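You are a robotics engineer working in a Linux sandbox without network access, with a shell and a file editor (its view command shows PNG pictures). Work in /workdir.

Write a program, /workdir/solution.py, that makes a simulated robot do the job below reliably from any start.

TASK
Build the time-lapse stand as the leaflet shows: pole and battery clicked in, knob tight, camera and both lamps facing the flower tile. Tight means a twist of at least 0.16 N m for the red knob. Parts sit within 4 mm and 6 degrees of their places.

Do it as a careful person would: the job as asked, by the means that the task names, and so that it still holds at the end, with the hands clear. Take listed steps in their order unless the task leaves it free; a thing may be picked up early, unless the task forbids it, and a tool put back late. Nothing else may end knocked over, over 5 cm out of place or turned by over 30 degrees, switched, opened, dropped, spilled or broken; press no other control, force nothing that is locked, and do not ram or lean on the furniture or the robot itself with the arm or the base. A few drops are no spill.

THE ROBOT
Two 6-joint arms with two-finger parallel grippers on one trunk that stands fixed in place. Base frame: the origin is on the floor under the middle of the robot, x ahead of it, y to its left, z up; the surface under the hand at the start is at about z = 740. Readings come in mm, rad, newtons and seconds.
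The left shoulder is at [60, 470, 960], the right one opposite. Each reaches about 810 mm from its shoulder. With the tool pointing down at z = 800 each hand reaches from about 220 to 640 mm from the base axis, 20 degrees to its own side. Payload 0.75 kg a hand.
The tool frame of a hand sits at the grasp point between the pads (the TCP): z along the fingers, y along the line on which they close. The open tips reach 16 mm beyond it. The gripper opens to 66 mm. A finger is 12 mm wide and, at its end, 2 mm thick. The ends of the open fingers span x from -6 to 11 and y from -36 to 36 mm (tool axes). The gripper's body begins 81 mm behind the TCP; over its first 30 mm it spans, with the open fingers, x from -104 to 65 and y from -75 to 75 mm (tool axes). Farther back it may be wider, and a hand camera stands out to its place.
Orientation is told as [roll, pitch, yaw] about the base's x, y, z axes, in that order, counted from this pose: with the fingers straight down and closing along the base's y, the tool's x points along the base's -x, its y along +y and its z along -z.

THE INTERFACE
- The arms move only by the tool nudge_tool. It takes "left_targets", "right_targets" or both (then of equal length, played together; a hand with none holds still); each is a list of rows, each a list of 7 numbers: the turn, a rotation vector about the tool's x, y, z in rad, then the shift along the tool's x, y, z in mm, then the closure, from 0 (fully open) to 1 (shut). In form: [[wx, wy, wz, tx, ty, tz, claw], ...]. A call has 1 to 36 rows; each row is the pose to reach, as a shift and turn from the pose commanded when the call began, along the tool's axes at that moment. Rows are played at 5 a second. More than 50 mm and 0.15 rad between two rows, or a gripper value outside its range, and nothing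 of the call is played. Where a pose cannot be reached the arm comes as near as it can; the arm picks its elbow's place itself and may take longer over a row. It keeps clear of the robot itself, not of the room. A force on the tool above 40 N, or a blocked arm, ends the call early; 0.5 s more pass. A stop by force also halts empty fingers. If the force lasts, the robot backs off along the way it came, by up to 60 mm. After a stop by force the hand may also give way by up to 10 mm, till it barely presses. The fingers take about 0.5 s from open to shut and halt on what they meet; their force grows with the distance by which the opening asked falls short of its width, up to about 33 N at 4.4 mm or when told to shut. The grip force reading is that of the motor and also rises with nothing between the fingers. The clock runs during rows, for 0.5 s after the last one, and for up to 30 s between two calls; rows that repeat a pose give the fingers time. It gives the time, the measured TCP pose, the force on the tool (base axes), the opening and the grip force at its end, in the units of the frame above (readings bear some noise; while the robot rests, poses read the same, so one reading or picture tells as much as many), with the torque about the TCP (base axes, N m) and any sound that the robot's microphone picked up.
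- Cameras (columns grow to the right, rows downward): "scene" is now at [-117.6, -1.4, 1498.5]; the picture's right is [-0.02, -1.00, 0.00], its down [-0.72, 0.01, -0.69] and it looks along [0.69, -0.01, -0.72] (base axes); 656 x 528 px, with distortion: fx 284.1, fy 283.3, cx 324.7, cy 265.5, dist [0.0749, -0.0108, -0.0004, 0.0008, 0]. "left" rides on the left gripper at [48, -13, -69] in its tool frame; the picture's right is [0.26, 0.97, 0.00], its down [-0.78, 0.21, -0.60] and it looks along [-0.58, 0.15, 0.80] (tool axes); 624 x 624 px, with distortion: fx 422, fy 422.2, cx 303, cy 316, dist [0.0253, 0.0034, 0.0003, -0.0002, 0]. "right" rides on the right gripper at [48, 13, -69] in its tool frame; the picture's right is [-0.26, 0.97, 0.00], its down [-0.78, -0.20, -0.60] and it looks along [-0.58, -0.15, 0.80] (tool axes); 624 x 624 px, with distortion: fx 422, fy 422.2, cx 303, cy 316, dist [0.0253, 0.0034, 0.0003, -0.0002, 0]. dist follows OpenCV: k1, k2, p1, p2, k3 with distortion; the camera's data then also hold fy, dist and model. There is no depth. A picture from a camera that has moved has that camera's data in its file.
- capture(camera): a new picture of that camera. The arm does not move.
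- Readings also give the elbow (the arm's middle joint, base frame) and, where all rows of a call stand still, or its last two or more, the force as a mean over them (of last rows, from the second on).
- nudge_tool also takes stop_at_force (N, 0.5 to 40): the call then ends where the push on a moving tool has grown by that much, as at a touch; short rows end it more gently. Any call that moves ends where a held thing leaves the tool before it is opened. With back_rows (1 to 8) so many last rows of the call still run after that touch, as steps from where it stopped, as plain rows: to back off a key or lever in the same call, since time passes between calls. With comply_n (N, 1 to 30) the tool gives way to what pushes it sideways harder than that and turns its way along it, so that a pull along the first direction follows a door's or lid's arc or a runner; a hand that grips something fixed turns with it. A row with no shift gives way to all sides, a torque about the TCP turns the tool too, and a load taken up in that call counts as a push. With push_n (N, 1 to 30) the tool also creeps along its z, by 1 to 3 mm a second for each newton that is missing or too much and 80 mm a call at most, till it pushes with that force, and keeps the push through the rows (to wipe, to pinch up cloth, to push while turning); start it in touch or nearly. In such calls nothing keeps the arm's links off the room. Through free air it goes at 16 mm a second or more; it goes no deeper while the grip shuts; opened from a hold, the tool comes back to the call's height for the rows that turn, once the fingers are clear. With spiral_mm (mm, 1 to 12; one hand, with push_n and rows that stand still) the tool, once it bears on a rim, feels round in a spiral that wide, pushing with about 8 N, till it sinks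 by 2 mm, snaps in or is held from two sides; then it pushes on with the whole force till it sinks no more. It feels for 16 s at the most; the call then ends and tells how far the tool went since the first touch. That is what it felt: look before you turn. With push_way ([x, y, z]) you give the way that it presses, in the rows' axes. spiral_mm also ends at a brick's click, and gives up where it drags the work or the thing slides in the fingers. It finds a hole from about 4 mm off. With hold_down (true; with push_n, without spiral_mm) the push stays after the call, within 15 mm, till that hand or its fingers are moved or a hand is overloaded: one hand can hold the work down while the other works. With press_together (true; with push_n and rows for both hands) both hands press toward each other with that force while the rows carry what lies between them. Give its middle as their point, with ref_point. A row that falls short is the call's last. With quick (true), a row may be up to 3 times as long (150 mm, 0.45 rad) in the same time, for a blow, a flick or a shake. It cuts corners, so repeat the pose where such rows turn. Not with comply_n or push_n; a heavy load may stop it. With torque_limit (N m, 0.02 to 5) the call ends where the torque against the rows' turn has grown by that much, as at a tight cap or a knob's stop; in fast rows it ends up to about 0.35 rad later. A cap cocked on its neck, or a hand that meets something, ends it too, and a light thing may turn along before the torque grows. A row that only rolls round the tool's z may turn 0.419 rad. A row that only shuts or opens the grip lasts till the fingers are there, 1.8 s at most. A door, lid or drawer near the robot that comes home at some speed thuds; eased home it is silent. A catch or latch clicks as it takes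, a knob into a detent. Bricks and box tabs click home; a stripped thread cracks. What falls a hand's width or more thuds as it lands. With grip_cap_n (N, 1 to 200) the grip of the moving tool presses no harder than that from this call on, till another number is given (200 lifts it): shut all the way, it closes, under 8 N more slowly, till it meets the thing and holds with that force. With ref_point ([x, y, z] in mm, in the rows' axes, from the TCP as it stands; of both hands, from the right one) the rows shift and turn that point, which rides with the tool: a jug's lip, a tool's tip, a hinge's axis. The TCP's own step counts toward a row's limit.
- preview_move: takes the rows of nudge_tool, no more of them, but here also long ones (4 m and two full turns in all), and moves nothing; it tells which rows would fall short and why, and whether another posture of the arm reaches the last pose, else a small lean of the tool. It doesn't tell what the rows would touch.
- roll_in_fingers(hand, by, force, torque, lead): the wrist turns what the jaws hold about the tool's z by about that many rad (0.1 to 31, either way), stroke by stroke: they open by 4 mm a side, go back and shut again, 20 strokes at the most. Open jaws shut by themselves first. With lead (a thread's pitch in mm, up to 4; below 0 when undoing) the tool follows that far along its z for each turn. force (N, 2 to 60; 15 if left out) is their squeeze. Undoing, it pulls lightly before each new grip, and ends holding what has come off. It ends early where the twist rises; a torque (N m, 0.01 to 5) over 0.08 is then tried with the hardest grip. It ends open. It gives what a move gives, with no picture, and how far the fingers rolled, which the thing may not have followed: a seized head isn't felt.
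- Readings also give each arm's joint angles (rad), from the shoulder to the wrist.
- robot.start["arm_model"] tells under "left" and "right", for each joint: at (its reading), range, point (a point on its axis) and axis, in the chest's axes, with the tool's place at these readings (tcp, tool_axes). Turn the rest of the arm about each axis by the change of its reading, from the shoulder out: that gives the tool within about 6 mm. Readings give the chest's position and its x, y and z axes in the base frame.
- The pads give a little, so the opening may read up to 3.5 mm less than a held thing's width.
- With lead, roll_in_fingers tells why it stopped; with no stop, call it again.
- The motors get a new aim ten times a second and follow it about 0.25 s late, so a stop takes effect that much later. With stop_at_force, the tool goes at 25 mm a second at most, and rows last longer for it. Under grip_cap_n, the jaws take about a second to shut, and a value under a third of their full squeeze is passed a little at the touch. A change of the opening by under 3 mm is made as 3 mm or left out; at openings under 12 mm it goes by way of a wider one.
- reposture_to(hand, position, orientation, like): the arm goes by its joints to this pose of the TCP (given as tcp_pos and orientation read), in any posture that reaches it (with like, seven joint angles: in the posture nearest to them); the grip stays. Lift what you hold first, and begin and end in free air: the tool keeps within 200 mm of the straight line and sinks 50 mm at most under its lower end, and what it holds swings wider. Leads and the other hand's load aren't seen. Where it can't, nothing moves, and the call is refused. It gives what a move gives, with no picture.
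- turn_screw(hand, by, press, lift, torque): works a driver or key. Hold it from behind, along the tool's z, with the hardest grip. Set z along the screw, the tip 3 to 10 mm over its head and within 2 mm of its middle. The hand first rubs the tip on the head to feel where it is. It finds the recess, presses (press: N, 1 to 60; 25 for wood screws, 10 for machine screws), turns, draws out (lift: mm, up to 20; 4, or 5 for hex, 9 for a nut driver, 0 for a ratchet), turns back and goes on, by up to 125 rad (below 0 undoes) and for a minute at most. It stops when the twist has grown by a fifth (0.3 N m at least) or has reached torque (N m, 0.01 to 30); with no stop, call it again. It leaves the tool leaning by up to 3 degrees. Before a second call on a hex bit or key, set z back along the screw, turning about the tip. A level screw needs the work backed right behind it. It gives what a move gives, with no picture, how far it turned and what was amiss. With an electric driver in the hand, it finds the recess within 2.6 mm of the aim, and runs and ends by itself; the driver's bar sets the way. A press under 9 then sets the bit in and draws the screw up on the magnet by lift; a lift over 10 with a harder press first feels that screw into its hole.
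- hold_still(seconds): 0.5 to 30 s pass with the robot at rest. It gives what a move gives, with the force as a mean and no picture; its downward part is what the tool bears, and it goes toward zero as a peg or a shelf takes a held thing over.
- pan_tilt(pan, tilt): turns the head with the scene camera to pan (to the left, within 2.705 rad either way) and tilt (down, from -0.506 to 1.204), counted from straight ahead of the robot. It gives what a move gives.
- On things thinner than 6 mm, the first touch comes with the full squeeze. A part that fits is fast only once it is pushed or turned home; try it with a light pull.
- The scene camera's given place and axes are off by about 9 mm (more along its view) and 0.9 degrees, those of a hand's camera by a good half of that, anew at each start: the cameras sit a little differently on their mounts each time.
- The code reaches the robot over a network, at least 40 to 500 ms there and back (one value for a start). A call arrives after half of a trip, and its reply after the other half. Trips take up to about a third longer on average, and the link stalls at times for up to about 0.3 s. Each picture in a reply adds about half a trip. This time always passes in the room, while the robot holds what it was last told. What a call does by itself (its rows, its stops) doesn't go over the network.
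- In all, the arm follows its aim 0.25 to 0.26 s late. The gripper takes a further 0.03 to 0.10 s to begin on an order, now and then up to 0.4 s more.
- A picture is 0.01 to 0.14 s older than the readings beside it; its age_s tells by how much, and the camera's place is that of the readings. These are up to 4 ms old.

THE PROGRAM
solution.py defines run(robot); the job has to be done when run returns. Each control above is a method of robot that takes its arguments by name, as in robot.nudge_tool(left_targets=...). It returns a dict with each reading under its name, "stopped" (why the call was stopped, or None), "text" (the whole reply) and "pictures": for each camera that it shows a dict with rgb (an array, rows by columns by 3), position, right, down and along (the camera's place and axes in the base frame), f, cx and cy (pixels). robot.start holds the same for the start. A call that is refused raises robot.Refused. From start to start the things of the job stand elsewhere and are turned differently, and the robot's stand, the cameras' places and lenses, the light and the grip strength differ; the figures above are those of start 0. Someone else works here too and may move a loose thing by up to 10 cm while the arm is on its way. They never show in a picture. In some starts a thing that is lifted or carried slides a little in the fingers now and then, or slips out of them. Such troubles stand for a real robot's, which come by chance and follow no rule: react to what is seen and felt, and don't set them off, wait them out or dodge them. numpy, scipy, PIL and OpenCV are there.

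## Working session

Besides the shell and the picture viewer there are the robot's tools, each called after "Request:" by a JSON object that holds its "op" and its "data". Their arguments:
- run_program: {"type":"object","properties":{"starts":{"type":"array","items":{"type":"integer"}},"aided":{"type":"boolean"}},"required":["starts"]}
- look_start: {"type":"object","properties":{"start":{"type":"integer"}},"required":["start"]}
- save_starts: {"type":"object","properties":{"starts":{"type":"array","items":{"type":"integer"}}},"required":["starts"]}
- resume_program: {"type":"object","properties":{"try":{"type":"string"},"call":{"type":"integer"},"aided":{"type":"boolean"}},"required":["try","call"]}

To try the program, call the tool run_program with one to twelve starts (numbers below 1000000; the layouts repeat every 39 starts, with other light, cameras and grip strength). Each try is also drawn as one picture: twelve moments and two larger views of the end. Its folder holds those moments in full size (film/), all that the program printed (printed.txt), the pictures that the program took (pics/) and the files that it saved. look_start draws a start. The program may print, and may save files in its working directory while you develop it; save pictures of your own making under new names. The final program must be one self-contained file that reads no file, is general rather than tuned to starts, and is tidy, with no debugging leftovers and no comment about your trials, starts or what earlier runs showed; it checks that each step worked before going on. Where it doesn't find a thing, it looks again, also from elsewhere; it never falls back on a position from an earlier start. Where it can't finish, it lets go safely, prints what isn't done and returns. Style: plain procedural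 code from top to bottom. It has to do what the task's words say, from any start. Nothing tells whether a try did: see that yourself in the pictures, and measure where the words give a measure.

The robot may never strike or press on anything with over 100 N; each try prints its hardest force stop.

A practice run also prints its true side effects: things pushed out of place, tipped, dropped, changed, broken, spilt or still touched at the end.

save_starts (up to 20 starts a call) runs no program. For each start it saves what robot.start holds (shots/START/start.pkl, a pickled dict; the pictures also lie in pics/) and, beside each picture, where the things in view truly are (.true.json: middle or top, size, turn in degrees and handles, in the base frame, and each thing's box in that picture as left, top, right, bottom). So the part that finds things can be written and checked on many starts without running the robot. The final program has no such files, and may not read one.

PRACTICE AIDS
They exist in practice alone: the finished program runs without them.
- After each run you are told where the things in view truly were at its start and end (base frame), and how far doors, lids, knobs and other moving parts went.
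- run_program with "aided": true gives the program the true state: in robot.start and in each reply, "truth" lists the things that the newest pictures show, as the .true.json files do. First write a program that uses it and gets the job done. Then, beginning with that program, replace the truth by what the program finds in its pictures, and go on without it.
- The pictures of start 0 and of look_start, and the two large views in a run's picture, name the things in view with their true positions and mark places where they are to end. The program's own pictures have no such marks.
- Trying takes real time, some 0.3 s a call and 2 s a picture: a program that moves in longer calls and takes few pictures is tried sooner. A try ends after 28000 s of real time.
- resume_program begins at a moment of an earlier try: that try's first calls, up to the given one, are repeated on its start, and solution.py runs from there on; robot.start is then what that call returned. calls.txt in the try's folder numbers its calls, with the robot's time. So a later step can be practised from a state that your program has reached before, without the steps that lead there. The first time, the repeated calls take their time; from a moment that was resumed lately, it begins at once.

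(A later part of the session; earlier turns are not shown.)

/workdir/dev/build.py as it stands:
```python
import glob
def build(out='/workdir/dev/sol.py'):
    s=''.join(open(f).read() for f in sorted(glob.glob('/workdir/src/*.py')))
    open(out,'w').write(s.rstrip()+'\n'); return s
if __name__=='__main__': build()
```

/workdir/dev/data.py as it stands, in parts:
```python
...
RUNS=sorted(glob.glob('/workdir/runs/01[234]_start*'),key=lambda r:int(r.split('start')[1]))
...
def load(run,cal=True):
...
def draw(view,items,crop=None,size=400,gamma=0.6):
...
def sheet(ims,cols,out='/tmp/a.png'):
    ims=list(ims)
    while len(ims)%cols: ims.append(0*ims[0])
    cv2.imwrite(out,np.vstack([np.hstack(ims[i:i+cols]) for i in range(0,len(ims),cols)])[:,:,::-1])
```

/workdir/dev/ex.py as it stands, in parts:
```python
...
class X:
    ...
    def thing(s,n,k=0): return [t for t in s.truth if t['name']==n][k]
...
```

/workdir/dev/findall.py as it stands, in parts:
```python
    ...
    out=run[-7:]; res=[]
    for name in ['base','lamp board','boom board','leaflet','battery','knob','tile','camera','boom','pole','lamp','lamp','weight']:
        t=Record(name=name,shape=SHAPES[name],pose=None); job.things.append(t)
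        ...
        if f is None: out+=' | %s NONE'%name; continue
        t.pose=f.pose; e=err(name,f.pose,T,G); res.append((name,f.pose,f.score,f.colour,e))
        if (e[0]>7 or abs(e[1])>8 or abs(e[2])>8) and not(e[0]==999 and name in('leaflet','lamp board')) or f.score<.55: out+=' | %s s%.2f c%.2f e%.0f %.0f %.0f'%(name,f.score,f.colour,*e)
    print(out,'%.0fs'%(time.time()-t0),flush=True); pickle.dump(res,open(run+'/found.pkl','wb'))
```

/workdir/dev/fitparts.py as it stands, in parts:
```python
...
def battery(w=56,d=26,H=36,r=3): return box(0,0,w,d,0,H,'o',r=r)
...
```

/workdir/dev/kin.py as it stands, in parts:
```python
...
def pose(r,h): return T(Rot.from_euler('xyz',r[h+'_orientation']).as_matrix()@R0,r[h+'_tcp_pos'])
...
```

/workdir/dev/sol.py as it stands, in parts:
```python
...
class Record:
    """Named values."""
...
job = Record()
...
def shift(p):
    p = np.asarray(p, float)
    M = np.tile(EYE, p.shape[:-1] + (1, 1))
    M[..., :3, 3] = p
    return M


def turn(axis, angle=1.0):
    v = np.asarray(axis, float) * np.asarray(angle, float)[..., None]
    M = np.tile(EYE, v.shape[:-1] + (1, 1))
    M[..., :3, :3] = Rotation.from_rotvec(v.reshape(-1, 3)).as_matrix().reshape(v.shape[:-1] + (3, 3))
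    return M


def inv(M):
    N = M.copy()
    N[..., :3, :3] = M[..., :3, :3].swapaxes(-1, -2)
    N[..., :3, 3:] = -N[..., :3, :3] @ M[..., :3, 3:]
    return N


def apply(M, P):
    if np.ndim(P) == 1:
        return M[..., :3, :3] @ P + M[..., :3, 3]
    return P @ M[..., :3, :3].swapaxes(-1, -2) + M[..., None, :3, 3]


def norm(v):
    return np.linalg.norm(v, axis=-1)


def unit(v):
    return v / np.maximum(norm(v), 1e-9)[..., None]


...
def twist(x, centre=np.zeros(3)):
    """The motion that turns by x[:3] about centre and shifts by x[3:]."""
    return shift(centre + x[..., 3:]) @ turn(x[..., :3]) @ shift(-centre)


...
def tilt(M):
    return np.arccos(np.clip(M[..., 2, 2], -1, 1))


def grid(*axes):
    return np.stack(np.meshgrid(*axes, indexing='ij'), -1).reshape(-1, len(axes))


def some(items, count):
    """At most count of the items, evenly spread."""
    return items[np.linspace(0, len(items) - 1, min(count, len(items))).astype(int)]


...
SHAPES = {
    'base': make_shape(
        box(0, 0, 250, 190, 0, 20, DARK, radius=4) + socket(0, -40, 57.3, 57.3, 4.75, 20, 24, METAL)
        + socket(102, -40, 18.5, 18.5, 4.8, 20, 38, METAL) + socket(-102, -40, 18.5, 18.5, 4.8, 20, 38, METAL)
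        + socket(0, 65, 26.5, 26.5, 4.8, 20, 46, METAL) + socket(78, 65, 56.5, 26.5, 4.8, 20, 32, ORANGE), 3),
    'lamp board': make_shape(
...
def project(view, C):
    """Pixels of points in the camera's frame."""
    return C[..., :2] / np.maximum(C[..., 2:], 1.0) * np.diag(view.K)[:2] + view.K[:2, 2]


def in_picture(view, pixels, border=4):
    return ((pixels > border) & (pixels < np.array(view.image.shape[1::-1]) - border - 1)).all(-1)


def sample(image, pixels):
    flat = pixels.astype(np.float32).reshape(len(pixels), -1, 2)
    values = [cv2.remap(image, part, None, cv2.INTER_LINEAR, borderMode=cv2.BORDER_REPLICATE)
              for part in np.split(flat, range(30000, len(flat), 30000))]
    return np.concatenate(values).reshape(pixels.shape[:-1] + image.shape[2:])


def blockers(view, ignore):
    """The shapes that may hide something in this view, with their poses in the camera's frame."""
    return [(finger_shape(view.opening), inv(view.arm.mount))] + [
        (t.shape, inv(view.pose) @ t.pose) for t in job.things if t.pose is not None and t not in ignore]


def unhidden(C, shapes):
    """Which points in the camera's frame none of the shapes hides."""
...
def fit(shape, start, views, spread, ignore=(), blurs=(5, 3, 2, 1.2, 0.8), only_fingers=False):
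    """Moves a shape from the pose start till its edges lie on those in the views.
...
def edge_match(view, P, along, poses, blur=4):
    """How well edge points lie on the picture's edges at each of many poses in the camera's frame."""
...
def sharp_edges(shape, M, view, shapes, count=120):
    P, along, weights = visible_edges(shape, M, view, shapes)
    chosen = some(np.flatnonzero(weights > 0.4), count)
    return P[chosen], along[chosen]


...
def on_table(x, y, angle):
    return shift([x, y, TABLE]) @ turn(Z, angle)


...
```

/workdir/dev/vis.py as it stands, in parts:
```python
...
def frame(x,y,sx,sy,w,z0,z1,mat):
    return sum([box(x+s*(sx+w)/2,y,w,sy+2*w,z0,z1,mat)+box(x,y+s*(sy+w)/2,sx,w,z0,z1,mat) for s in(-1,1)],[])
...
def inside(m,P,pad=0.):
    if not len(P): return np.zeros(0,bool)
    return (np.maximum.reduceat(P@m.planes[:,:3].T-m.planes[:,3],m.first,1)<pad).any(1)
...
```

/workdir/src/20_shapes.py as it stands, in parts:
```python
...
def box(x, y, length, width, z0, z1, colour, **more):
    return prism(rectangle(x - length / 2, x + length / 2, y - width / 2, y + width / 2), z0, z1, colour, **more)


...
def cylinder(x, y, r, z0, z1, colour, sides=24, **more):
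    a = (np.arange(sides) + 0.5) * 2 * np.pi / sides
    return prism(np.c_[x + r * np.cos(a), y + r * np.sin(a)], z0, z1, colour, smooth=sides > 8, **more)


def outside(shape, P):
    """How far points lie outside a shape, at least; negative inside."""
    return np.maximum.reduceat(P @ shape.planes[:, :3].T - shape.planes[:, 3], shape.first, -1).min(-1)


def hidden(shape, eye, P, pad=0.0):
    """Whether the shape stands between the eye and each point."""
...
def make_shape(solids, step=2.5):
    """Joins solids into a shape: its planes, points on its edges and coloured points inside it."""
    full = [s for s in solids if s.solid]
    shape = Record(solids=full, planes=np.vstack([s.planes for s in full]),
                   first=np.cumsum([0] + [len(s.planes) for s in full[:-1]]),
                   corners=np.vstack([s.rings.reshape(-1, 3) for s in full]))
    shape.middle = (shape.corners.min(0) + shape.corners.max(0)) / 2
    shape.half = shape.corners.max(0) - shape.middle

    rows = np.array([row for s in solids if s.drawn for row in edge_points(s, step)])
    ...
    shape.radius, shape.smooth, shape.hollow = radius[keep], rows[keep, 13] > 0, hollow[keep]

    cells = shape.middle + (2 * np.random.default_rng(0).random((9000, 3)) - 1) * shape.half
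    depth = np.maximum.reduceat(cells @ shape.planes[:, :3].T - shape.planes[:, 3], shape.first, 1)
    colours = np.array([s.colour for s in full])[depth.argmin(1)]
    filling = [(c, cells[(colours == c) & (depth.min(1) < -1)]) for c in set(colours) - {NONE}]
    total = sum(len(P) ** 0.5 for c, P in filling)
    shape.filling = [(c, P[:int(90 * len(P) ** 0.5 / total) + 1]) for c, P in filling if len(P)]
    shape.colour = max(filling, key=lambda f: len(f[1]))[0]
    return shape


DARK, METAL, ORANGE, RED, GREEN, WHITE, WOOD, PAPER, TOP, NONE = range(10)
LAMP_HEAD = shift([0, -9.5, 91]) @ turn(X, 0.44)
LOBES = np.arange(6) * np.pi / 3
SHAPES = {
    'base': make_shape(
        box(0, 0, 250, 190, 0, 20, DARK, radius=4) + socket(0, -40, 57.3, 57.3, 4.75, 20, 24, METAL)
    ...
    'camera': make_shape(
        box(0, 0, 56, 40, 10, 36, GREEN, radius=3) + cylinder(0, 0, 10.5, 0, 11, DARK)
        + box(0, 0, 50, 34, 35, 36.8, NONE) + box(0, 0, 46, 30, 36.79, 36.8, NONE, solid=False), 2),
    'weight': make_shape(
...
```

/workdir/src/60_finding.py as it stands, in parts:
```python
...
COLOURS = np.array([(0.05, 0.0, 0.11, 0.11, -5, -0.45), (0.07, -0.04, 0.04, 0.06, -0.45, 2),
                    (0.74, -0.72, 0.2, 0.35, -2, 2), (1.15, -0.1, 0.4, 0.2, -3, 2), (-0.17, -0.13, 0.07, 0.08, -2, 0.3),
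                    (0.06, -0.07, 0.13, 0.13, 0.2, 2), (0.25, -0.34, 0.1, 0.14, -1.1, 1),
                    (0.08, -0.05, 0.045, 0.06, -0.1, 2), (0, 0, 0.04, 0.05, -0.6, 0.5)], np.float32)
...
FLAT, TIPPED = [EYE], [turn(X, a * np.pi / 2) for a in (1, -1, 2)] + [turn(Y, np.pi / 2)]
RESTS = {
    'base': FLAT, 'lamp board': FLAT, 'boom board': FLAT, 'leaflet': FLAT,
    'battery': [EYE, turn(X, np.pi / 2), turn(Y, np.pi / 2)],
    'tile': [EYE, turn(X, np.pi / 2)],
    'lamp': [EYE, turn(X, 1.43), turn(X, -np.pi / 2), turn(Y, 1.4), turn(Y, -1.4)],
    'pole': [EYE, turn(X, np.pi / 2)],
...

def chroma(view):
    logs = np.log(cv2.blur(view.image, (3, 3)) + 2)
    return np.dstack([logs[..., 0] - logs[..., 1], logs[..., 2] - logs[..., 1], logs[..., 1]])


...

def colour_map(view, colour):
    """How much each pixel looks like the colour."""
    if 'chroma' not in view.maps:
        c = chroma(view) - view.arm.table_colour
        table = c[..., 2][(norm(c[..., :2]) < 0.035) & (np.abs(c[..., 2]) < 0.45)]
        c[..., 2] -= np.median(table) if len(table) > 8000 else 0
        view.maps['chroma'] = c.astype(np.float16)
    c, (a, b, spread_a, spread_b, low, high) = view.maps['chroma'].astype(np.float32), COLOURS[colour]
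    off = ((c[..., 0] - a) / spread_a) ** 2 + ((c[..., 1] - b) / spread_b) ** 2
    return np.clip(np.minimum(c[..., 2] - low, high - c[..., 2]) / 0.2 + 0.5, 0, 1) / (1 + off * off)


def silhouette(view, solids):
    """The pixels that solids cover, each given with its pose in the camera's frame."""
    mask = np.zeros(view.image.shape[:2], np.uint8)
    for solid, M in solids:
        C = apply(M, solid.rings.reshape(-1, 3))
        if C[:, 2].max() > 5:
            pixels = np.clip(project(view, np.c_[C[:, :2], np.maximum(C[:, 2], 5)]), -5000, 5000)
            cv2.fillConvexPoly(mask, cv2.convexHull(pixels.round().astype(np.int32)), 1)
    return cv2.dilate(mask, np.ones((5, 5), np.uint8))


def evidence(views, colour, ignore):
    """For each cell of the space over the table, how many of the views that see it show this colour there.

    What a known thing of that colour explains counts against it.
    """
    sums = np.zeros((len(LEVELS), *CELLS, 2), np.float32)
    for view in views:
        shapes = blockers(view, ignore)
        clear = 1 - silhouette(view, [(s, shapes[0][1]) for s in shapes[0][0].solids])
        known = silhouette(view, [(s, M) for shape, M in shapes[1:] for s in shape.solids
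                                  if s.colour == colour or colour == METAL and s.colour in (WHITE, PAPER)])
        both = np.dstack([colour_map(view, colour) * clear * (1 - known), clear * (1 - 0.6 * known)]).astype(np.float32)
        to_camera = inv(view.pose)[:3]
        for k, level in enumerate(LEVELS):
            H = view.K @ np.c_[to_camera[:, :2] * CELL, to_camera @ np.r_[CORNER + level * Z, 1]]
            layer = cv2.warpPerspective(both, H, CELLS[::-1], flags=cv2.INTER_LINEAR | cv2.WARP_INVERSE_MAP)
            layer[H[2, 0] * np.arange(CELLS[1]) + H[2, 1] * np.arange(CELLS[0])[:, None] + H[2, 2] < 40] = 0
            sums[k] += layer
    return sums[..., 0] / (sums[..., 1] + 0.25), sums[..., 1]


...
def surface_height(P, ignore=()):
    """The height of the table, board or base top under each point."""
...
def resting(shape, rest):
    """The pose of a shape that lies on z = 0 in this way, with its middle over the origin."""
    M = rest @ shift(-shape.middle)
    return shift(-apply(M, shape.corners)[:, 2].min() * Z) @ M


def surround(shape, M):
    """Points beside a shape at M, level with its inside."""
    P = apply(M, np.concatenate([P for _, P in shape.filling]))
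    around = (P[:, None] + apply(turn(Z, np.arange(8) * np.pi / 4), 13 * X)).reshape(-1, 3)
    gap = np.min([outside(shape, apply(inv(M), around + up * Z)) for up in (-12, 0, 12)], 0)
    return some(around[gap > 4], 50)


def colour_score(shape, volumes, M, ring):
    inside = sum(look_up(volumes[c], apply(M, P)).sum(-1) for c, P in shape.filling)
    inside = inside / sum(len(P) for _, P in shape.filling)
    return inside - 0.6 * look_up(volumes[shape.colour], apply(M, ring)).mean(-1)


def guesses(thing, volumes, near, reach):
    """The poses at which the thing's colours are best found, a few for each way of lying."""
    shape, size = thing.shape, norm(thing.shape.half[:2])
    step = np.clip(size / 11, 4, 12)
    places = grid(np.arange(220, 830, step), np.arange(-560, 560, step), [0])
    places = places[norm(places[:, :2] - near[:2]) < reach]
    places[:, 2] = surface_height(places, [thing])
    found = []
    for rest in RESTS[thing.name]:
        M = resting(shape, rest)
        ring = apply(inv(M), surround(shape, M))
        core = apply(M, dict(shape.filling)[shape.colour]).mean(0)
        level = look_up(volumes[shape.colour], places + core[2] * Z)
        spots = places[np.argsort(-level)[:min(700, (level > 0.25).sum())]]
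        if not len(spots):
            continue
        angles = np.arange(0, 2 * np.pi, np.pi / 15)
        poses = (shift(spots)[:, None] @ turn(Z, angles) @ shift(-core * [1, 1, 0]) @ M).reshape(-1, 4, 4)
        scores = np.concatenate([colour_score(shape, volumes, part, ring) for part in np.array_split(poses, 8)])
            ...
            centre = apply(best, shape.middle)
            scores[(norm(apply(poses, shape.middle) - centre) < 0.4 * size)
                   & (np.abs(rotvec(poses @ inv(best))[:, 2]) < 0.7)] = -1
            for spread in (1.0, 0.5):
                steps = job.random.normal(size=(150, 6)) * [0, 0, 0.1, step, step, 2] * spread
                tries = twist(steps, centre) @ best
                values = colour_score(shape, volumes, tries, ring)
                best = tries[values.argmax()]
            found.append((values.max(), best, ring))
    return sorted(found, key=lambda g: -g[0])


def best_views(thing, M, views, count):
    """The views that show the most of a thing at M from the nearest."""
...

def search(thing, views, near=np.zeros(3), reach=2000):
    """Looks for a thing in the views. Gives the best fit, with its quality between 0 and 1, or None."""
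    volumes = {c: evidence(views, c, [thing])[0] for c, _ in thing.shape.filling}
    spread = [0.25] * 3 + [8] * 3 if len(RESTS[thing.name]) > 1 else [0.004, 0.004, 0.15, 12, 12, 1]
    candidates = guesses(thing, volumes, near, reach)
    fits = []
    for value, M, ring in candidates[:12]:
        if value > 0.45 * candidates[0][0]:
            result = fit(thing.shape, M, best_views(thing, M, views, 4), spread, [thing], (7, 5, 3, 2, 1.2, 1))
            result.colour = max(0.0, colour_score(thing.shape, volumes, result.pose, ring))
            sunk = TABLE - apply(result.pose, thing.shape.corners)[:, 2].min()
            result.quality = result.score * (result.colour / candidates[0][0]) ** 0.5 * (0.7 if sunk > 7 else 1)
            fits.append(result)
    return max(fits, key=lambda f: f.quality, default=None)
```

View /workdir/start0/pics/000_scene.png

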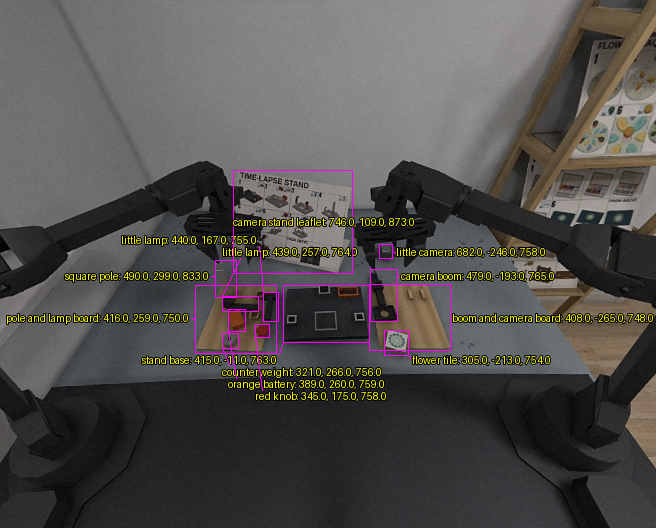

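```bash
cd /workdir; python - <<'E'
s=open('src/60_finding.py').read()
s=s.replace('''def search(thing, views, near=np.zeros(3), reach=2000):''','''def slid(thing, M, views):
    """M, slid and turned on the table till the edges match best."""
    edges = [(v, sharp_edges(thing.shape, inv(v.pose) @ M, v, blockers(v, [thing]))) for v in views]
    for scale in (1, 0.4):
        moves = grid([0], [0], np.linspace(-0.16, 0.16, 9), *[np.linspace(-27, 27, 10)] * 2, [0]) * scale
        poses = twist(moves, apply(M, thing.shape.middle)) @ M
        match = sum(len(e[0]) * edge_match(v, *e, inv(v.pose) @ poses) for v, e in edges if len(e[0]))
        M = poses[np.argmax(match)]
    return M


def search(thing, views, near=np.zeros(3), reach=2000):''')
s=s.replace('''    spread = [0.25] * 3 + [8] * 3 if len(RESTS[thing.name]) > 1 else [0.004, 0.004, 0.15, 12, 12, 1]
    candidates = guesses(thing, volumes, near, reach)
    fits = []
    for value, M, ring in candidates[:12]:
        if value > 0.45 * candidates[0][0]:
            result = fit(thing.shape, M, best_views(thing, M, views, 4), spread, [thing], (7, 5, 3, 2, 1.2, 1))
''','''    large = RESTS[thing.name] is FLAT
    spread = [0.004, 0.004, 0.15, 12, 12, 1] if large else [0.25] * 3 + [8] * 3
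    candidates = guesses(thing, volumes, near, reach)
    if large and thing.name != 'leaflet':
        candidates = [(value, M @ turn(Z, k * np.pi / 2), ring) for value, M, ring in candidates[:2] for k in range(4)]
    fits = []
    for value, M, ring in candidates[:12]:
        if value > 0.45 * candidates[0][0]:
            chosen = best_views(thing, M, views, 4)
            M = slid(thing, M, chosen) if large else M
            result = fit(thing.shape, M, chosen, spread, [thing], (7, 5, 3, 2, 1.2, 1))
''')
open('src/60_finding.py','w').write(s)
s=open('dev/findall.py').read()
s=s.replace("for name in ['base','lamp board','boom board','leaflet','battery','knob','tile','camera','boom','pole','lamp','lamp','weight']:","for name in ['base','lamp board','boom board','leaflet','battery','knob','tile','camera','boom','pole','lamp','lamp','weight'][:int(sys.argv[2])]:")
open('dev/findall.py','w').write(s)
E
export OMP_NUM_THREADS=1 OPENBLAS_NUM_THREADS=1; python dev/build.py; (python dev/findall.py 0::2 4 > /tmp/o1 2>&1 &) ; sleep 1; python dev/findall.py 1::2 4 > /tmp/o2 2>&1; sleep 15; cat /tmp/o1 /tmp/o2
```

```text
_start0 | leaflet s0.80 c0.27 e7 0 -0 16s
_start3 | leaflet s0.72 c0.24 e49 0 170 15s
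_start7 16s
_start9 17s
start11 | base s0.40 c0.40 e26 0 -1 | leaflet s0.40 c0.31 e31 0 10 18s
start13 | leaflet s0.88 c0.37 e8 0 -1 18s
start17 | base s0.44 c0.31 e26 0 0 18s
start21 | leaflet s0.73 c0.30 e8 0 -174 19s
start23 18s
start26 18s
start32 | leaflet s0.54 c0.35 e92 0 167 17s
start36 | leaflet s0.48 c0.30 e201 1 -16 17s
start38 17s
_start1 | leaflet s0.89 c0.25 e7 0 0 15s
_start5 15s
_start8 16s
start10 18s
start12 | leaflet s0.36 c0.29 e58 0 17 18s
start15 | leaflet s0.33 c0.33 e50 0 18 17s
start20 19s
start22 | leaflet s0.32 c0.34 e67 0 28 19s
start25 | leaflet s0.49 c0.32 e81 0 -177 18s
start29 | leaflet s0.95 c0.25 e8 0 -0 18s
start33 | leaflet s0.69 c0.36 e18 0 179 18s
start37 | leaflet s0.86 c0.31 e7 0 0 17s
```

```bash
cd /workdir; python - <<'E'
import json,glob
for s in range(39):
    T={}
    for f in glob.glob(f'shots/{s}/pics/*.true.json'):
        for t in json.load(open(f))['things']: T[t['name']]=t
    l=T.get('camera stand leaflet'); b=T['stand base']
    print(s,[int(v) for v in l['centre'][:2]] if l else None,l and int(l['yaw']),[int(v) for v in b['centre'][:2]],int(b['yaw']),end=' | ')
E
cat > /tmp/t.py <<'E'
import sys; sys.path.insert(0,'/workdir/dev')
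from data import *
ims=[]
for s in (11,17,36,22):
    run=[r for r in RUNS if r.endswith('start%d'%s)][0]
    V,T,c=load(run); res=pickle.load(open(run+'/found.pkl','rb'))
    for v in V:
        if v.tag in('leaflet',) or v.tag=='middle' and v.arm.side>0: ims.append(draw(v,[(SHAPES[r[0]],r[1]) for r in res],size=330))
sheet(ims,3)
E
python /tmp/t.py
```

```text
0 [746, 109] -108 [415, -11] -89 | 1 None None [563, -59] -88 | 2 None None [569, 42] -88 | 3 [733, 78] -74 [445, 58] -87 | 4 None None [502, -65] -95 | 5 None None [473, -13] 176 | 6 [743, 100] -91 [492, 27] -90 | 7 [786, -23] -75 [453, -27] -4 | 8 None None [541, -85] 0 | 9 None None [528, 129] -179 | 10 [741, 82] -87 [464, 85] 158 | 11 [696, -13] -89 [443, -82] 7 | 12 None None [526, -55] -20 | 13 None None [592, 24] 4 | 14 None None [475, -12] -93 | 15 None None [523, -55] -90 | 16 None None [411, -62] -88 | 17 None None [481, -67] 172 | 18 [729, -67] -89 [457, 56] -94 | 19 None None [408, 10] -88 | 20 None None [503, 37] -90 | 21 None None [423, 45] -90 | 22 None None [485, -90] 173 | 23 [702, 51] -92 [444, 34] -91 | 24 None None [430, -19] -92 | 25 None None [522, -59] -84 | 26 None None [482, 59] -2 | 27 [769, -156] -93 [473, -55] -90 | 28 None None [459, 46] -92 | 29 None None [535, -23] 179 | 30 [703, 178] -84 [458, 95] -90 | 31 None None [510, -7] -89 | 32 None None [506, 2] -90 | 33 [726, 52] -83 [459, -60] 94 | 34 None None [561, -72] -9 | 35 None None [556, -13] 175 | 36 None None [483, -37] -175 | 37 None None [492, -45] -172 | 38 [782, 120] -84 [473, 95] -90 | 
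```

View /tmp/a.png

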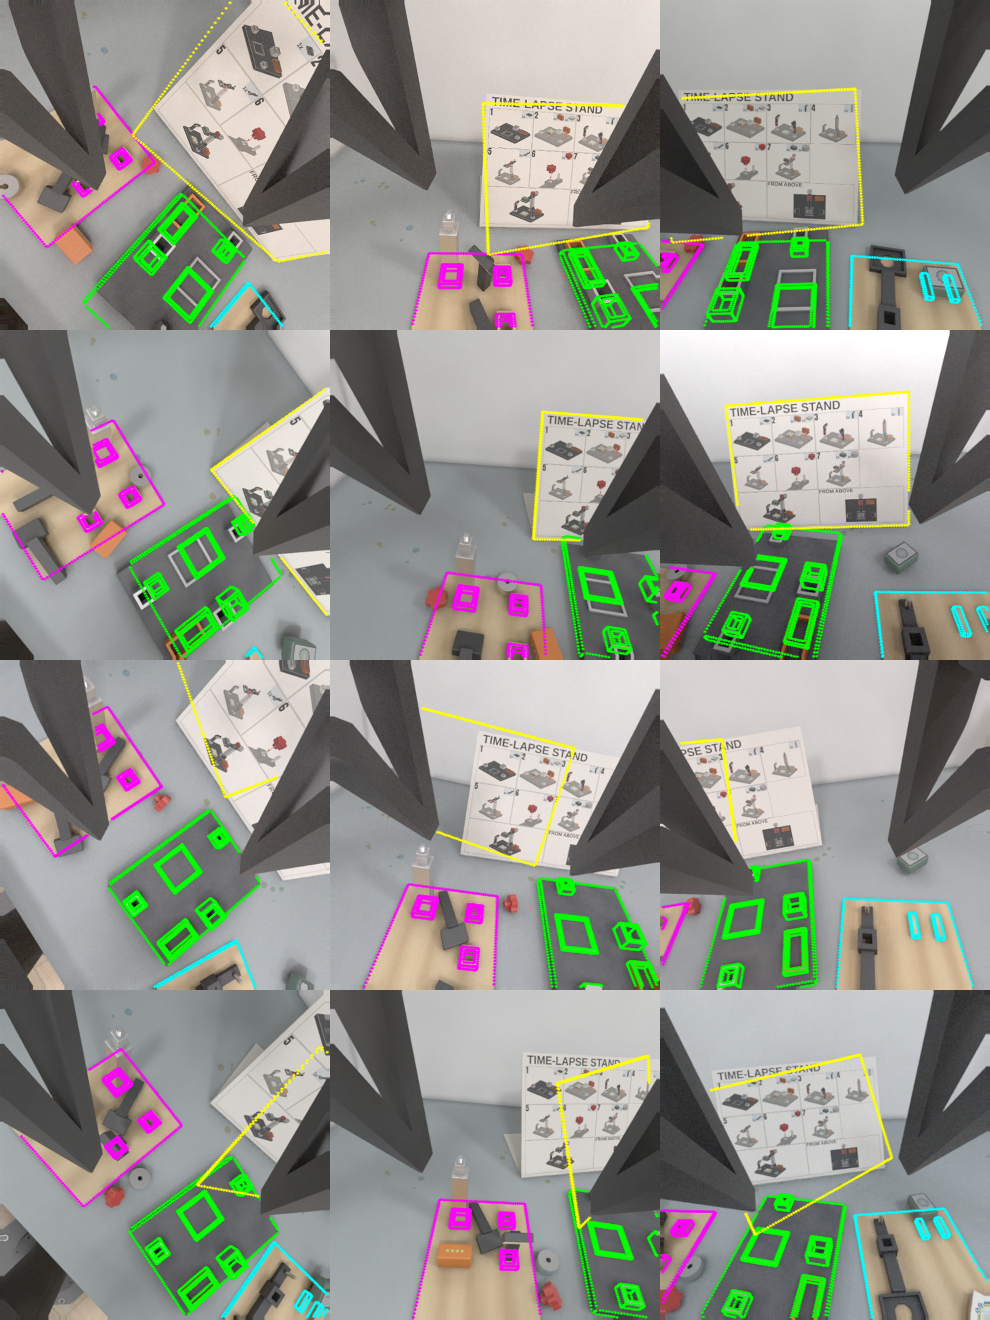

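```bash
cd /workdir; python - <<'E'
s=open('src/60_finding.py').read()
a=s.index('def slid('); b=s.index('def search(')
s=s[:a]+'''def slid(thing, M, views, reach, swing):
    """M, slid by up to reach and turned by up to swing on the table till its edges match best."""
    for step, span, angle in ((8, reach, swing), (3, 10, 0.05)):
        edges = [(v, sharp_edges(thing.shape, inv(v.pose) @ M, v, blockers(v, [thing])[:step < 8], 80)) for v in views]
        places = np.arange(-span, span + 1, step)
        moves = grid([0], [0], np.arange(-angle, angle + 1e-6, step / 190), places, places, [0])
        poses = twist(moves, apply(M, thing.shape.middle)) @ M
        match = [sum(len(e[0]) * edge_match(v, *e, inv(v.pose) @ part) for v, e in edges if len(e[0]))
                 + np.zeros(len(part)) for part in np.array_split(poses, len(poses) // 3000 + 1)]
        M = poses[np.concatenate(match).argmax()]
    return M


'''+s[b:]
s=s.replace('''    if large and thing.name != 'leaflet':
        candidates = [(value, M @ turn(Z, k * np.pi / 2), ring) for value, M, ring in candidates[:2] for k in range(4)]
''','''    if thing.name == 'leaflet':
        candidates = [(value, on_table(740, y, -np.pi / 2), ring) for value, M, ring in candidates[:1]
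                      for y in (-160, 0, 160)]
    elif large:
        candidates = [(value, M @ turn(Z, k * np.pi / 2), ring) for value, M, ring in candidates[:1] for k in range(4)]
''')
s=s.replace("M = slid(thing, M, chosen) if large else M","M = slid(thing, M, chosen, *((100, 0.5) if thing.name == 'leaflet' else (56, 0.34))) if large else M")
open('src/60_finding.py','w').write(s)
E
cat > dev/par.sh <<'E'
#!/bin/bash
# usage: par.sh script args...   (runs even and odd data sets side by side)
export OMP_NUM_THREADS=1 OPENBLAS_NUM_THREADS=1
cd /workdir; python dev/build.py; s=$1; shift
python dev/$s 0::2 "$@" > /tmp/o1 2>&1 &
sleep 2; python dev/$s 1::2 "$@" > /tmp/o2 2>&1; wait; cat /tmp/o1 /tmp/o2
E
chmod +x dev/par.sh; dev/par.sh findall.py 4
```

```text
_start0 | leaflet s0.80 c0.25 e8 0 -0 16s
_start3 15s
_start7 15s
_start9 | leaflet s0.94 c0.25 e7 0 -1 15s
start11 15s
start13 15s
start17 | leaflet s0.88 c0.27 e8 0 -0 15s
start21 15s
start23 15s
start26 16s
start32 | leaflet s0.88 c0.30 e8 0 -1 16s
start36 | leaflet s0.97 c0.25 e7 0 0 17s
start38 17s
_start1 16s
_start5 16s
_start8 15s
start10 15s
start12 | leaflet s0.92 c0.28 e7 0 0 15s
start15 | leaflet s0.91 c0.28 e8 0 0 14s
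start20 16s
start22 | leaflet s0.95 c0.28 e7 0 -0 15s
start25 16s
start29 17s
start33 17s
start37 | leaflet s0.83 c0.29 e8 0 0 16s
```

```bash
cd /workdir; python - <<'E'
s=open('src/60_finding.py').read()
s=s.replace('''    places[:, 2] = surface_height(places, [thing])
''','''    places[:, 2] = surface_height(places, [thing])
    for other in job.things:
        if other.name == 'leaflet' and other.pose is not None and other is not thing:
            places = places[(np.abs(apply(inv(other.pose), places))[:, :2] > other.shape.half[:2]).any(1)]
''')
s=s.replace('''    fits = []
    for value, M, ring in candidates[:12]:''','''    if thing.name == 'pole':
        ring = surround(thing.shape, EYE)
        candidates.insert(0, (candidates[0][0] if candidates else 0.1, named('lamp board').pose @ shift([-45, 70, 6]), ring))
    fits = []
    for value, M, ring in candidates[:12]:''')
s=s.replace('''def chroma(view):''','''def named(name):
    return next(thing for thing in job.things if thing.name == name)


def chroma(view):''')
open('src/60_finding.py','w').write(s)
s=open('dev/findall.py').read()
s=s.replace("if (e[0]>7 or","if (e[0]>(7 if name!='leaflet' else 12) or")
open('dev/findall.py','w').write(s)
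E
dev/par.sh findall.py 13
```

```text
_start0 | camera s0.54 c0.32 e13 23 0 36s
_start3 | camera s0.77 c0.30 e7 175 0 33s
_start7 35s
_start9 35s
start11 | tile s0.89 c0.60 e8 -1 0 31s
start13 | battery s0.98 c0.62 e7 2 0 33s
start17 | camera s0.48 c0.25 e26 47 3 33s
start21 35s
start23 | tile s0.98 c0.59 e720 2 0 31s
start26 31s
start32 | battery s0.81 c0.56 e7 -0 -0 32s
start36 32s
start38 32s
_start1 | tile s0.98 c0.56 e566 72 0 | camera s0.46 c0.18 e23 32 34 35s
_start5 34s
_start8 35s
start10 33s
start12 34s
start15 33s
start20 33s
start22 34s
start25 30s
start29 32s
start33 | camera s0.55 c0.34 e14 26 -4 32s
start37 32s
```

```bash
cd /workdir; cat > dev/show.py <<'E'
from data import *
ims=[]
for a in sys.argv[1:]:
    s,name=a.split(':'); run=[r for r in RUNS if r.endswith('start'+s)][0]
    V,T,c=load(run); res=pickle.load(open(run+'/found.pkl','rb'))
    job.things=[Record(name=r[0],shape=SHAPES[r[0]],pose=r[1]) for r in res]
    for t in job.things:
        if t.name==name:
            for v in best_views(t,t.pose,[v for v in V if v.tag!='base'],2): ims.append(draw(v,[(t.shape,t.pose)],crop=25,size=240))
sheet(ims,4)
E
python dev/show.py 0:camera 3:camera 17:camera 1:camera 33:camera 23:tile 1:tile 7:camera
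```

```text
(no output)
```

View /tmp/a.png

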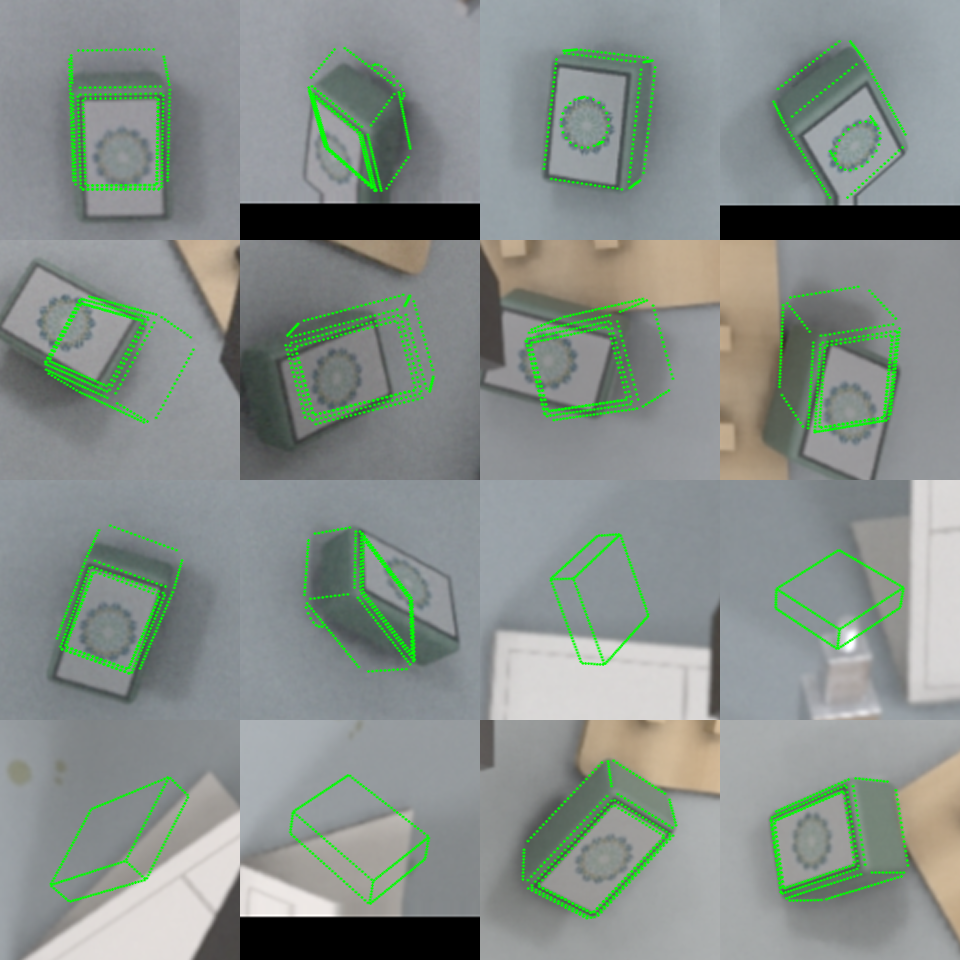

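```bash
cd /workdir; python - <<'E'
s=open('src/60_finding.py').read()
a=s.index('def search(')
s=s[:a]+'''def spun(thing, centre, views):
    """For each way of lying, the pose near centre at which the edges match best."""
    floor = np.r_[centre[:2], surface_height(centre[None], [thing])]
    moves = shift(grid(*[np.arange(-24, 25, 3)] * 2, [0]))
    for rest in RESTS[thing.name]:
        found = []
        for angle in np.arange(0, 2 * np.pi, np.pi / 14):
            M = shift(floor) @ turn(Z, angle) @ resting(thing.shape, rest)
            edges = [(v, sharp_edges(thing.shape, inv(v.pose) @ M, v, blockers(v, [thing])[:1], 60)) for v in views]
            match = sum(edge_match(v, *e, inv(v.pose) @ moves @ M) for v, e in edges if len(e[0]) > 20)
            found.append((np.max(match), moves[np.argmax(match)] @ M))
        yield from [M for _, M in sorted(found, key=lambda f: -f[0])[:2]]


def search(thing, views, near=np.zeros(3), reach=2000):
    """Looks for a thing in the views. Gives the best fit, with its quality between 0 and 1, or None."""
    shape, large = thing.shape, RESTS[thing.name] is FLAT
    volumes = {c: evidence(views, c, [thing])[0] for c, _ in shape.filling}
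    found = guesses(thing, volumes, near, reach)
    top = max([0.1] + [value for value, _ in found])
    starts = [M for value, M in found[:12] if value > 0.45 * top]
    if thing.name == 'leaflet':
        starts = [on_table(740, y, -np.pi / 2) for y in (-160, 0, 160)]
    elif large:
        starts = [M @ turn(Z, k * np.pi / 2) for M in starts[:1] for k in range(4)]
    elif thing.name == 'pole':
        starts.append(named('lamp board').pose @ shift([-45, 70, 6]))

    def examine(M):
        chosen = best_views(thing, M, views, 4)
        if large:
            M = slid(thing, M, chosen, *((100, 0.5) if thing.name == 'leaflet' else (56, 0.34)))
        spread = [0.004, 0.004, 0.15, 12, 12, 1] if large else [0.25] * 3 + [8] * 3
        result = fit(shape, M, chosen, spread, [thing], (7, 5, 3, 2, 1.2, 1))
        result.colour = max(0.0, colour_score(shape, volumes, result.pose, surround(shape, result.pose)))
        sunk = TABLE - apply(result.pose, shape.corners)[:, 2].min()
        shown = min(1.0, result.amount / (0.12 * len(shape.points) * len(chosen)))
        result.quality = result.score * (shown * (result.colour + 0.05) / (top + 0.05)) ** 0.5 * (0.7 if sunk > 7 else 1)
        return result

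    best = max(map(examine, starts), key=lambda f: f.quality, default=None)
    if best is not None and best.score < 0.82 and not large:
        more = spun(thing, best.centre, best_views(thing, best.pose, views, 3))
        best = max([best, *map(examine, more)], key=lambda f: f.quality)
    return best
'''
s=s.replace('''    """Points beside a shape at M, level with its inside."""''','''    """Points beside a shape at M, level with its inside, in its own frame."""''')
s=s.replace("    return some(around[gap > 4], 50)","    return apply(inv(M), some(around[gap > 4], 50))")
s=s.replace("ring = apply(inv(M), surround(shape, M))","ring = surround(shape, M)").replace("found.append((values.max(), best, ring))","found.append((values.max(), best))")
open('src/60_finding.py','w').write(s)
s=open('dev/findall.py').read()
s=s.replace("(7 if name!='leaflet' else 12)","(9 if name!='leaflet' else 12)").replace("f.score<.55","f.score<.7")
open('dev/findall.py','w').write(s)
E
dev/par.sh findall.py 13
```

```text
_start0 | lamp board s0.65 c0.70 e1 0 -1 | camera s0.73 c0.32 e3 170 0 36s
_start3 | lamp board s0.64 c0.69 e1 0 0 | camera s0.77 c0.31 e7 175 0 35s
_start7 | lamp board s0.62 c0.72 e2 0 1 33s
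_start9 | lamp board s0.64 c0.66 e4 0 0 30s
start11 | lamp board s0.64 c0.70 e1 0 -0 27s
start13 | lamp board s0.63 c0.77 e3 0 0 | pole s0.62 c0.20 e4 0 0 28s
start17 | lamp board s0.56 c0.71 e5 1 0 33s
start21 | lamp board s0.66 c0.71 e2 0 0 31s
start23 | lamp board s0.61 c0.70 e3 0 1 34s
start26 | lamp board s0.65 c0.69 e2 0 0 33s
start32 | lamp board s0.60 c0.74 e5 0 -0 31s
start36 | lamp board s0.66 c0.69 e3 0 0 33s
start38 | lamp board s0.59 c0.72 e5 0 0 31s
_start1 | lamp board s0.63 c0.66 e2 0 -0 35s
_start5 | lamp board s0.62 c0.66 e4 0 -0 32s
_start8 | lamp board s0.60 c0.83 e3 0 1 35s
start10 | lamp board s0.63 c0.67 e1 0 -0 | pole s0.60 c0.11 e3 0 0 31s
start12 | lamp board s0.60 c0.68 e6 1 1 28s
start15 | lamp board s0.60 c0.74 e2 0 0 | pole s0.68 c0.13 e3 1 0 28s
start20 | lamp board s0.62 c0.66 e1 0 0 30s
start22 | lamp board s0.63 c0.71 e3 0 -0 32s
start25 | lamp board s0.64 c0.69 e2 0 0 | pole s0.80 c0.31 e349 91 0 35s
start29 | lamp board s0.65 c0.75 e2 0 -0 30s
start33 | lamp board s0.59 c0.75 e2 0 0 32s
start37 | lamp board s0.58 c0.66 e2 0 1 34s
```

```bash
cd /workdir; cat > /tmp/t.py <<'E'
import sys; sys.path.insert(0,'/workdir/dev')
from data import *
ims=[]
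for run in RUNS[:12]:
    V,T,c=load(run); res=pickle.load(open(run+'/found.pkl','rb'))
    job.things=[Record(name=r[0],shape=SHAPES[r[0]],pose=r[1]) for r in res]
    t=named('battery')
    for M in (t.pose,t.pose@shift([0,0,36])@turn(X,np.pi)):
        top=apply(M,np.array([0,0,36.])); n=M[:3,2]
        def w(v):
            C=apply(inv(v.pose),top[None]); return (unit(v.pose[:3,3]-top)@n)/norm(C[0])*in_picture(v,project(v,C))[0]*unhidden(C,blockers(v,[t]))[0]
        v=max(V,key=w)
        P=np.c_[grid(np.linspace(-16,16,96),np.linspace(-32,32,192))[:,::-1],[36]*96*192]
        im=sample(v.image,project(v,apply(inv(v.pose)@M,P)).reshape(96,192,2)).clip(0,255).astype(np.uint8)
        cv2.putText(im,'%.2f'%(unit(v.pose[:3,3]-top)@n),(2,12),0,.4,(255,255,255)); ims.append(im)
sheet(ims,4)
E
python /tmp/t.py
```

```text
(no output)
```

View /tmp/a.png

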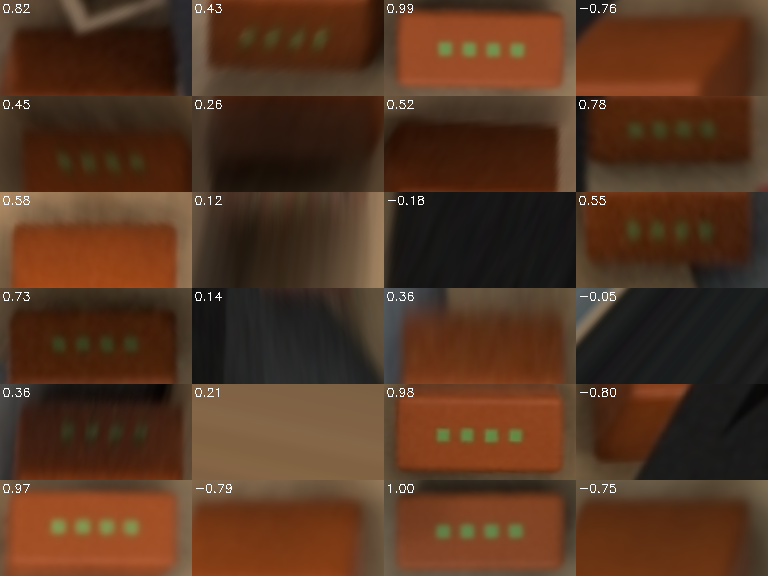

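```bash
cd /workdir; python - <<'E'
s=open('src/20_shapes.py').read()
s=s.replace('''    shape.colour = max(filling, key=lambda f: len(f[1]))[0]
''','''    shape.colour = max(filling, key=lambda f: len(f[1]))[0]

    inside = np.flatnonzero(depth.min(1) < 0)
    owners = [full[i] for i in depth.argmin(1)[inside]]
    faces = np.array([s.planes[(s.planes @ np.r_[p, -1]).argmax()] for s, p in zip(owners, cells[inside])])
    skin = cells[inside] - depth.min(1)[inside, None] * faces[:, :3]
    bare = np.flatnonzero(outside(shape, skin + 0.3 * faces[:, :3]) > 0.1)[:260]
    shape.skin, shape.skin_normals, shape.skin_colours = skin[bare], faces[bare, :3], colours[inside][bare]
''').replace("its planes, points on its edges and coloured points inside it.","its planes, points on its edges, and coloured points inside it and on it.")
s=s.replace("box(0, 0, 56, 40, 10, 36, GREEN, radius=3) + cylinder(0, 0, 10.5, 0, 11, DARK)\n        + box(0, 0, 50, 34, 35, 36.8, NONE)","box(0, 0, 56, 40, 10, 36, GREEN, radius=3) + cylinder(0, 0, 10.5, 0, 11, DARK)\n        + box(0, 0, 50, 34, 27, 36.8, NONE)")
open('src/20_shapes.py','w').write(s)
s=open('src/60_finding.py').read()
a=s.index('def colour_map('); b=s.index('def silhouette(')
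s=s[:a]+'''def tints(view):
    """The view's colours against that of the table."""
    if 'tints' not in view.maps:
        c = chroma(view) - view.arm.table_colour
        table = c[..., 2][(norm(c[..., :2]) < 0.035) & (np.abs(c[..., 2]) < 0.45)]
        c[..., 2] -= np.median(table) if len(table) > 8000 else 0
        view.maps['tints'] = c.astype(np.float16)
    return view.maps['tints'].astype(np.float32)


def likeness(c, colour):
    a, b, spread_a, spread_b, low, high = np.moveaxis(COLOURS[colour], -1, 0)
    off = ((c[..., 0] - a) / spread_a) ** 2 + ((c[..., 1] - b) / spread_b) ** 2
    return np.clip(np.minimum(c[..., 2] - low, high - c[..., 2]) / 0.2 + 0.5, 0, 1) / (1 + off * off)


def skin_score(thing, result):
    """How well the surface of a fitted thing has its colours. A part of no colour must not have the main one."""
    shape, values = thing.shape, [[0.0]]
    for part in result.parts:
        local = inv(part.view.pose) @ part.pose
        eye, C = inv(local)[:3, 3], apply(local, shape.skin)
        pixels = project(part.view, C)
        seen = ((shape.skin_normals * unit(eye - shape.skin)).sum(1) > 0.3) & in_picture(part.view, pixels)
        seen &= ~hidden(shape, eye, shape.skin + 0.3 * shape.skin_normals) & unhidden(C, part.shapes)
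        if seen.any():
            plain = shape.skin_colours[seen] == NONE
            like = likeness(sample(tints(part.view), pixels[seen]), np.where(plain, shape.colour, shape.skin_colours[seen]))
            values.append(np.where(plain, 0.7 - 0.7 * like, like))
    return np.concatenate(values).mean()


'''+s[b:]
s=s.replace("colour_map(view, colour) * clear","likeness(tints(view), colour) * clear")
s=s.replace('''        result.quality = result.score * (shown * (result.colour + 0.05) / (top + 0.05)) ** 0.5 * (0.7 if sunk > 7 else 1)
''','''        result.skin = skin_score(thing, result)
        result.quality = (result.score * (shown * (result.skin + 0.05)) ** 0.5 * (0.7 if sunk > 7 else 1)
                          * ((result.colour + 0.05) / (top + 0.05)) ** 0.25)
''')
s=s.replace('''    elif thing.name == 'pole':
        starts.append(named('lamp board').pose @ shift([-45, 70, 6]))
''','')
s=s.replace('''    best = max(map(examine, starts)''','''    if thing.name == 'pole':
        best = examine(named('lamp board').pose @ shift([-45, 70, 6]))
        if best.score > 0.55 and tilt(best.pose) < 0.1:
            return best
    best = max(map(examine, starts)''')
s+='''

def lights_side(battery, views):
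    """Turns the battery's pose so that its lights are on top. Tells whether the views show which side that is."""
    patch = np.c_[grid(np.arange(-21, 22, 1.5), np.arange(-7.5, 8, 1.5)), [36] * 29 * 11]
    flipped = battery.pose @ shift(36 * Z) @ turn(X, np.pi)
    votes = [0.0]
    for sign, M in ((1, battery.pose), (-1, flipped)):
        for view in views:
            local = inv(view.pose) @ M
            C = apply(local, patch)
            facing = -local[:3, 2] @ unit(C.mean(0))
            if facing > 0.35 and in_picture(view, project(view, C)).all() and unhidden(C, blockers(view, [battery])).all():
                red = sample(tints(view), project(view, C))[:, 0]
                lights = np.abs(patch[:, :2]).max(1) < 15
                dip = np.median(red) - np.percentile(red[lights & (np.abs(patch[:, 1]) < 5)], 8)
                votes.append(sign * facing * 300 / norm(C.mean(0)) * np.clip((dip - 0.17) / 0.12, -1, 2))
    if sum(votes) < 0:
        battery.pose = flipped
    return abs(sum(votes)) > 0.6
'''
open('src/60_finding.py','w').write(s)
s=open('dev/findall.py').read()
s=s.replace("t.pose=f.pose; e=","t.pose=f.pose\n        if name=='weight':\n            b=named('battery'); ok=lights_side(b,V); out+=' LED %s %.0f'%(ok,np.degrees(tilt(b.pose))); res[4]=('battery',b.pose)+res[4][2:]\n        e=").replace("f.score,f.colour","f.score,f.skin").replace("f.score<.7","f.score<(.55 if 'board' in name else .7)")
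open('dev/findall.py','w').write(s)
E
dev/par.sh findall.py 13; python - <<'E'
import pickle,glob,numpy as np
D={}
for f in glob.glob('/workdir/runs/01[234]*/found.pkl'):
    for r in pickle.load(open(f,'rb')): D.setdefault(r[0],[]).append(r[2:4])
for k,v in D.items(): print(k,np.percentile(v,[0,50,100],axis=0).T.round(2).tolist())
E
```

```text
_start0 LED False 90 36s
_start3 LED False 92 33s
_start7 LED False 88 34s
_start9 LED True 91 32s
start11 LED True 90 30s
start13 | pole s0.62 c0.21 e4 0 0 LED True 2 32s
start17 LED False 90 36s
start21 LED False 90 34s
start23 LED True 90 33s
start26 LED True 88 33s
start32 | battery s0.73 c0.84 e3 -74 0 LED True 164 33s
start36 LED True 90 35s
start38 | tile s0.89 c0.85 e688 112 0 LED True 90 32s
_start1 LED True 1 36s
_start5 LED True 90 31s
_start8 LED True 92 34s
start10 | pole s0.60 c0.13 e3 0 0 LED False 89 31s
start12 LED True 1 35s
start15 | pole s0.68 c0.16 e3 1 0 LED True 1 33s
start20 LED True 91 34s
start22 LED True 1 33s
start25 LED True 88 34s
start29 LED False 92 31s
start33 LED False 89 35s
start37 LED True 1 32s
base [[0.91, 0.93, 0.94], [0.91, 0.93, 0.95]]
lamp board [[0.56, 0.63, 0.66], [0.63, 0.73, 0.85]]
boom board [[0.73, 0.85, 0.91], [0.71, 0.77, 0.87]]
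leaflet [[0.8, 0.95, 0.98], [0.47, 0.6, 0.71]]
battery [[0.73, 0.97, 0.99], [0.55, 0.84, 0.95]]
knob [[0.82, 0.93, 0.97], [0.72, 0.87, 0.97]]
tile [[0.85, 0.91, 0.98], [0.45, 0.6, 0.85]]
camera [[0.76, 0.83, 0.91], [0.45, 0.77, 0.92]]
boom [[0.85, 0.91, 0.94], [0.72, 0.79, 0.87]]
pole [[0.6, 0.8, 0.87], [0.06, 0.22, 0.35]]
lamp [[0.82, 0.93, 0.98], [0.6, 0.88, 0.99]]
weight [[0.84, 0.88, 0.93], [0.57, 0.74, 0.83]]
```

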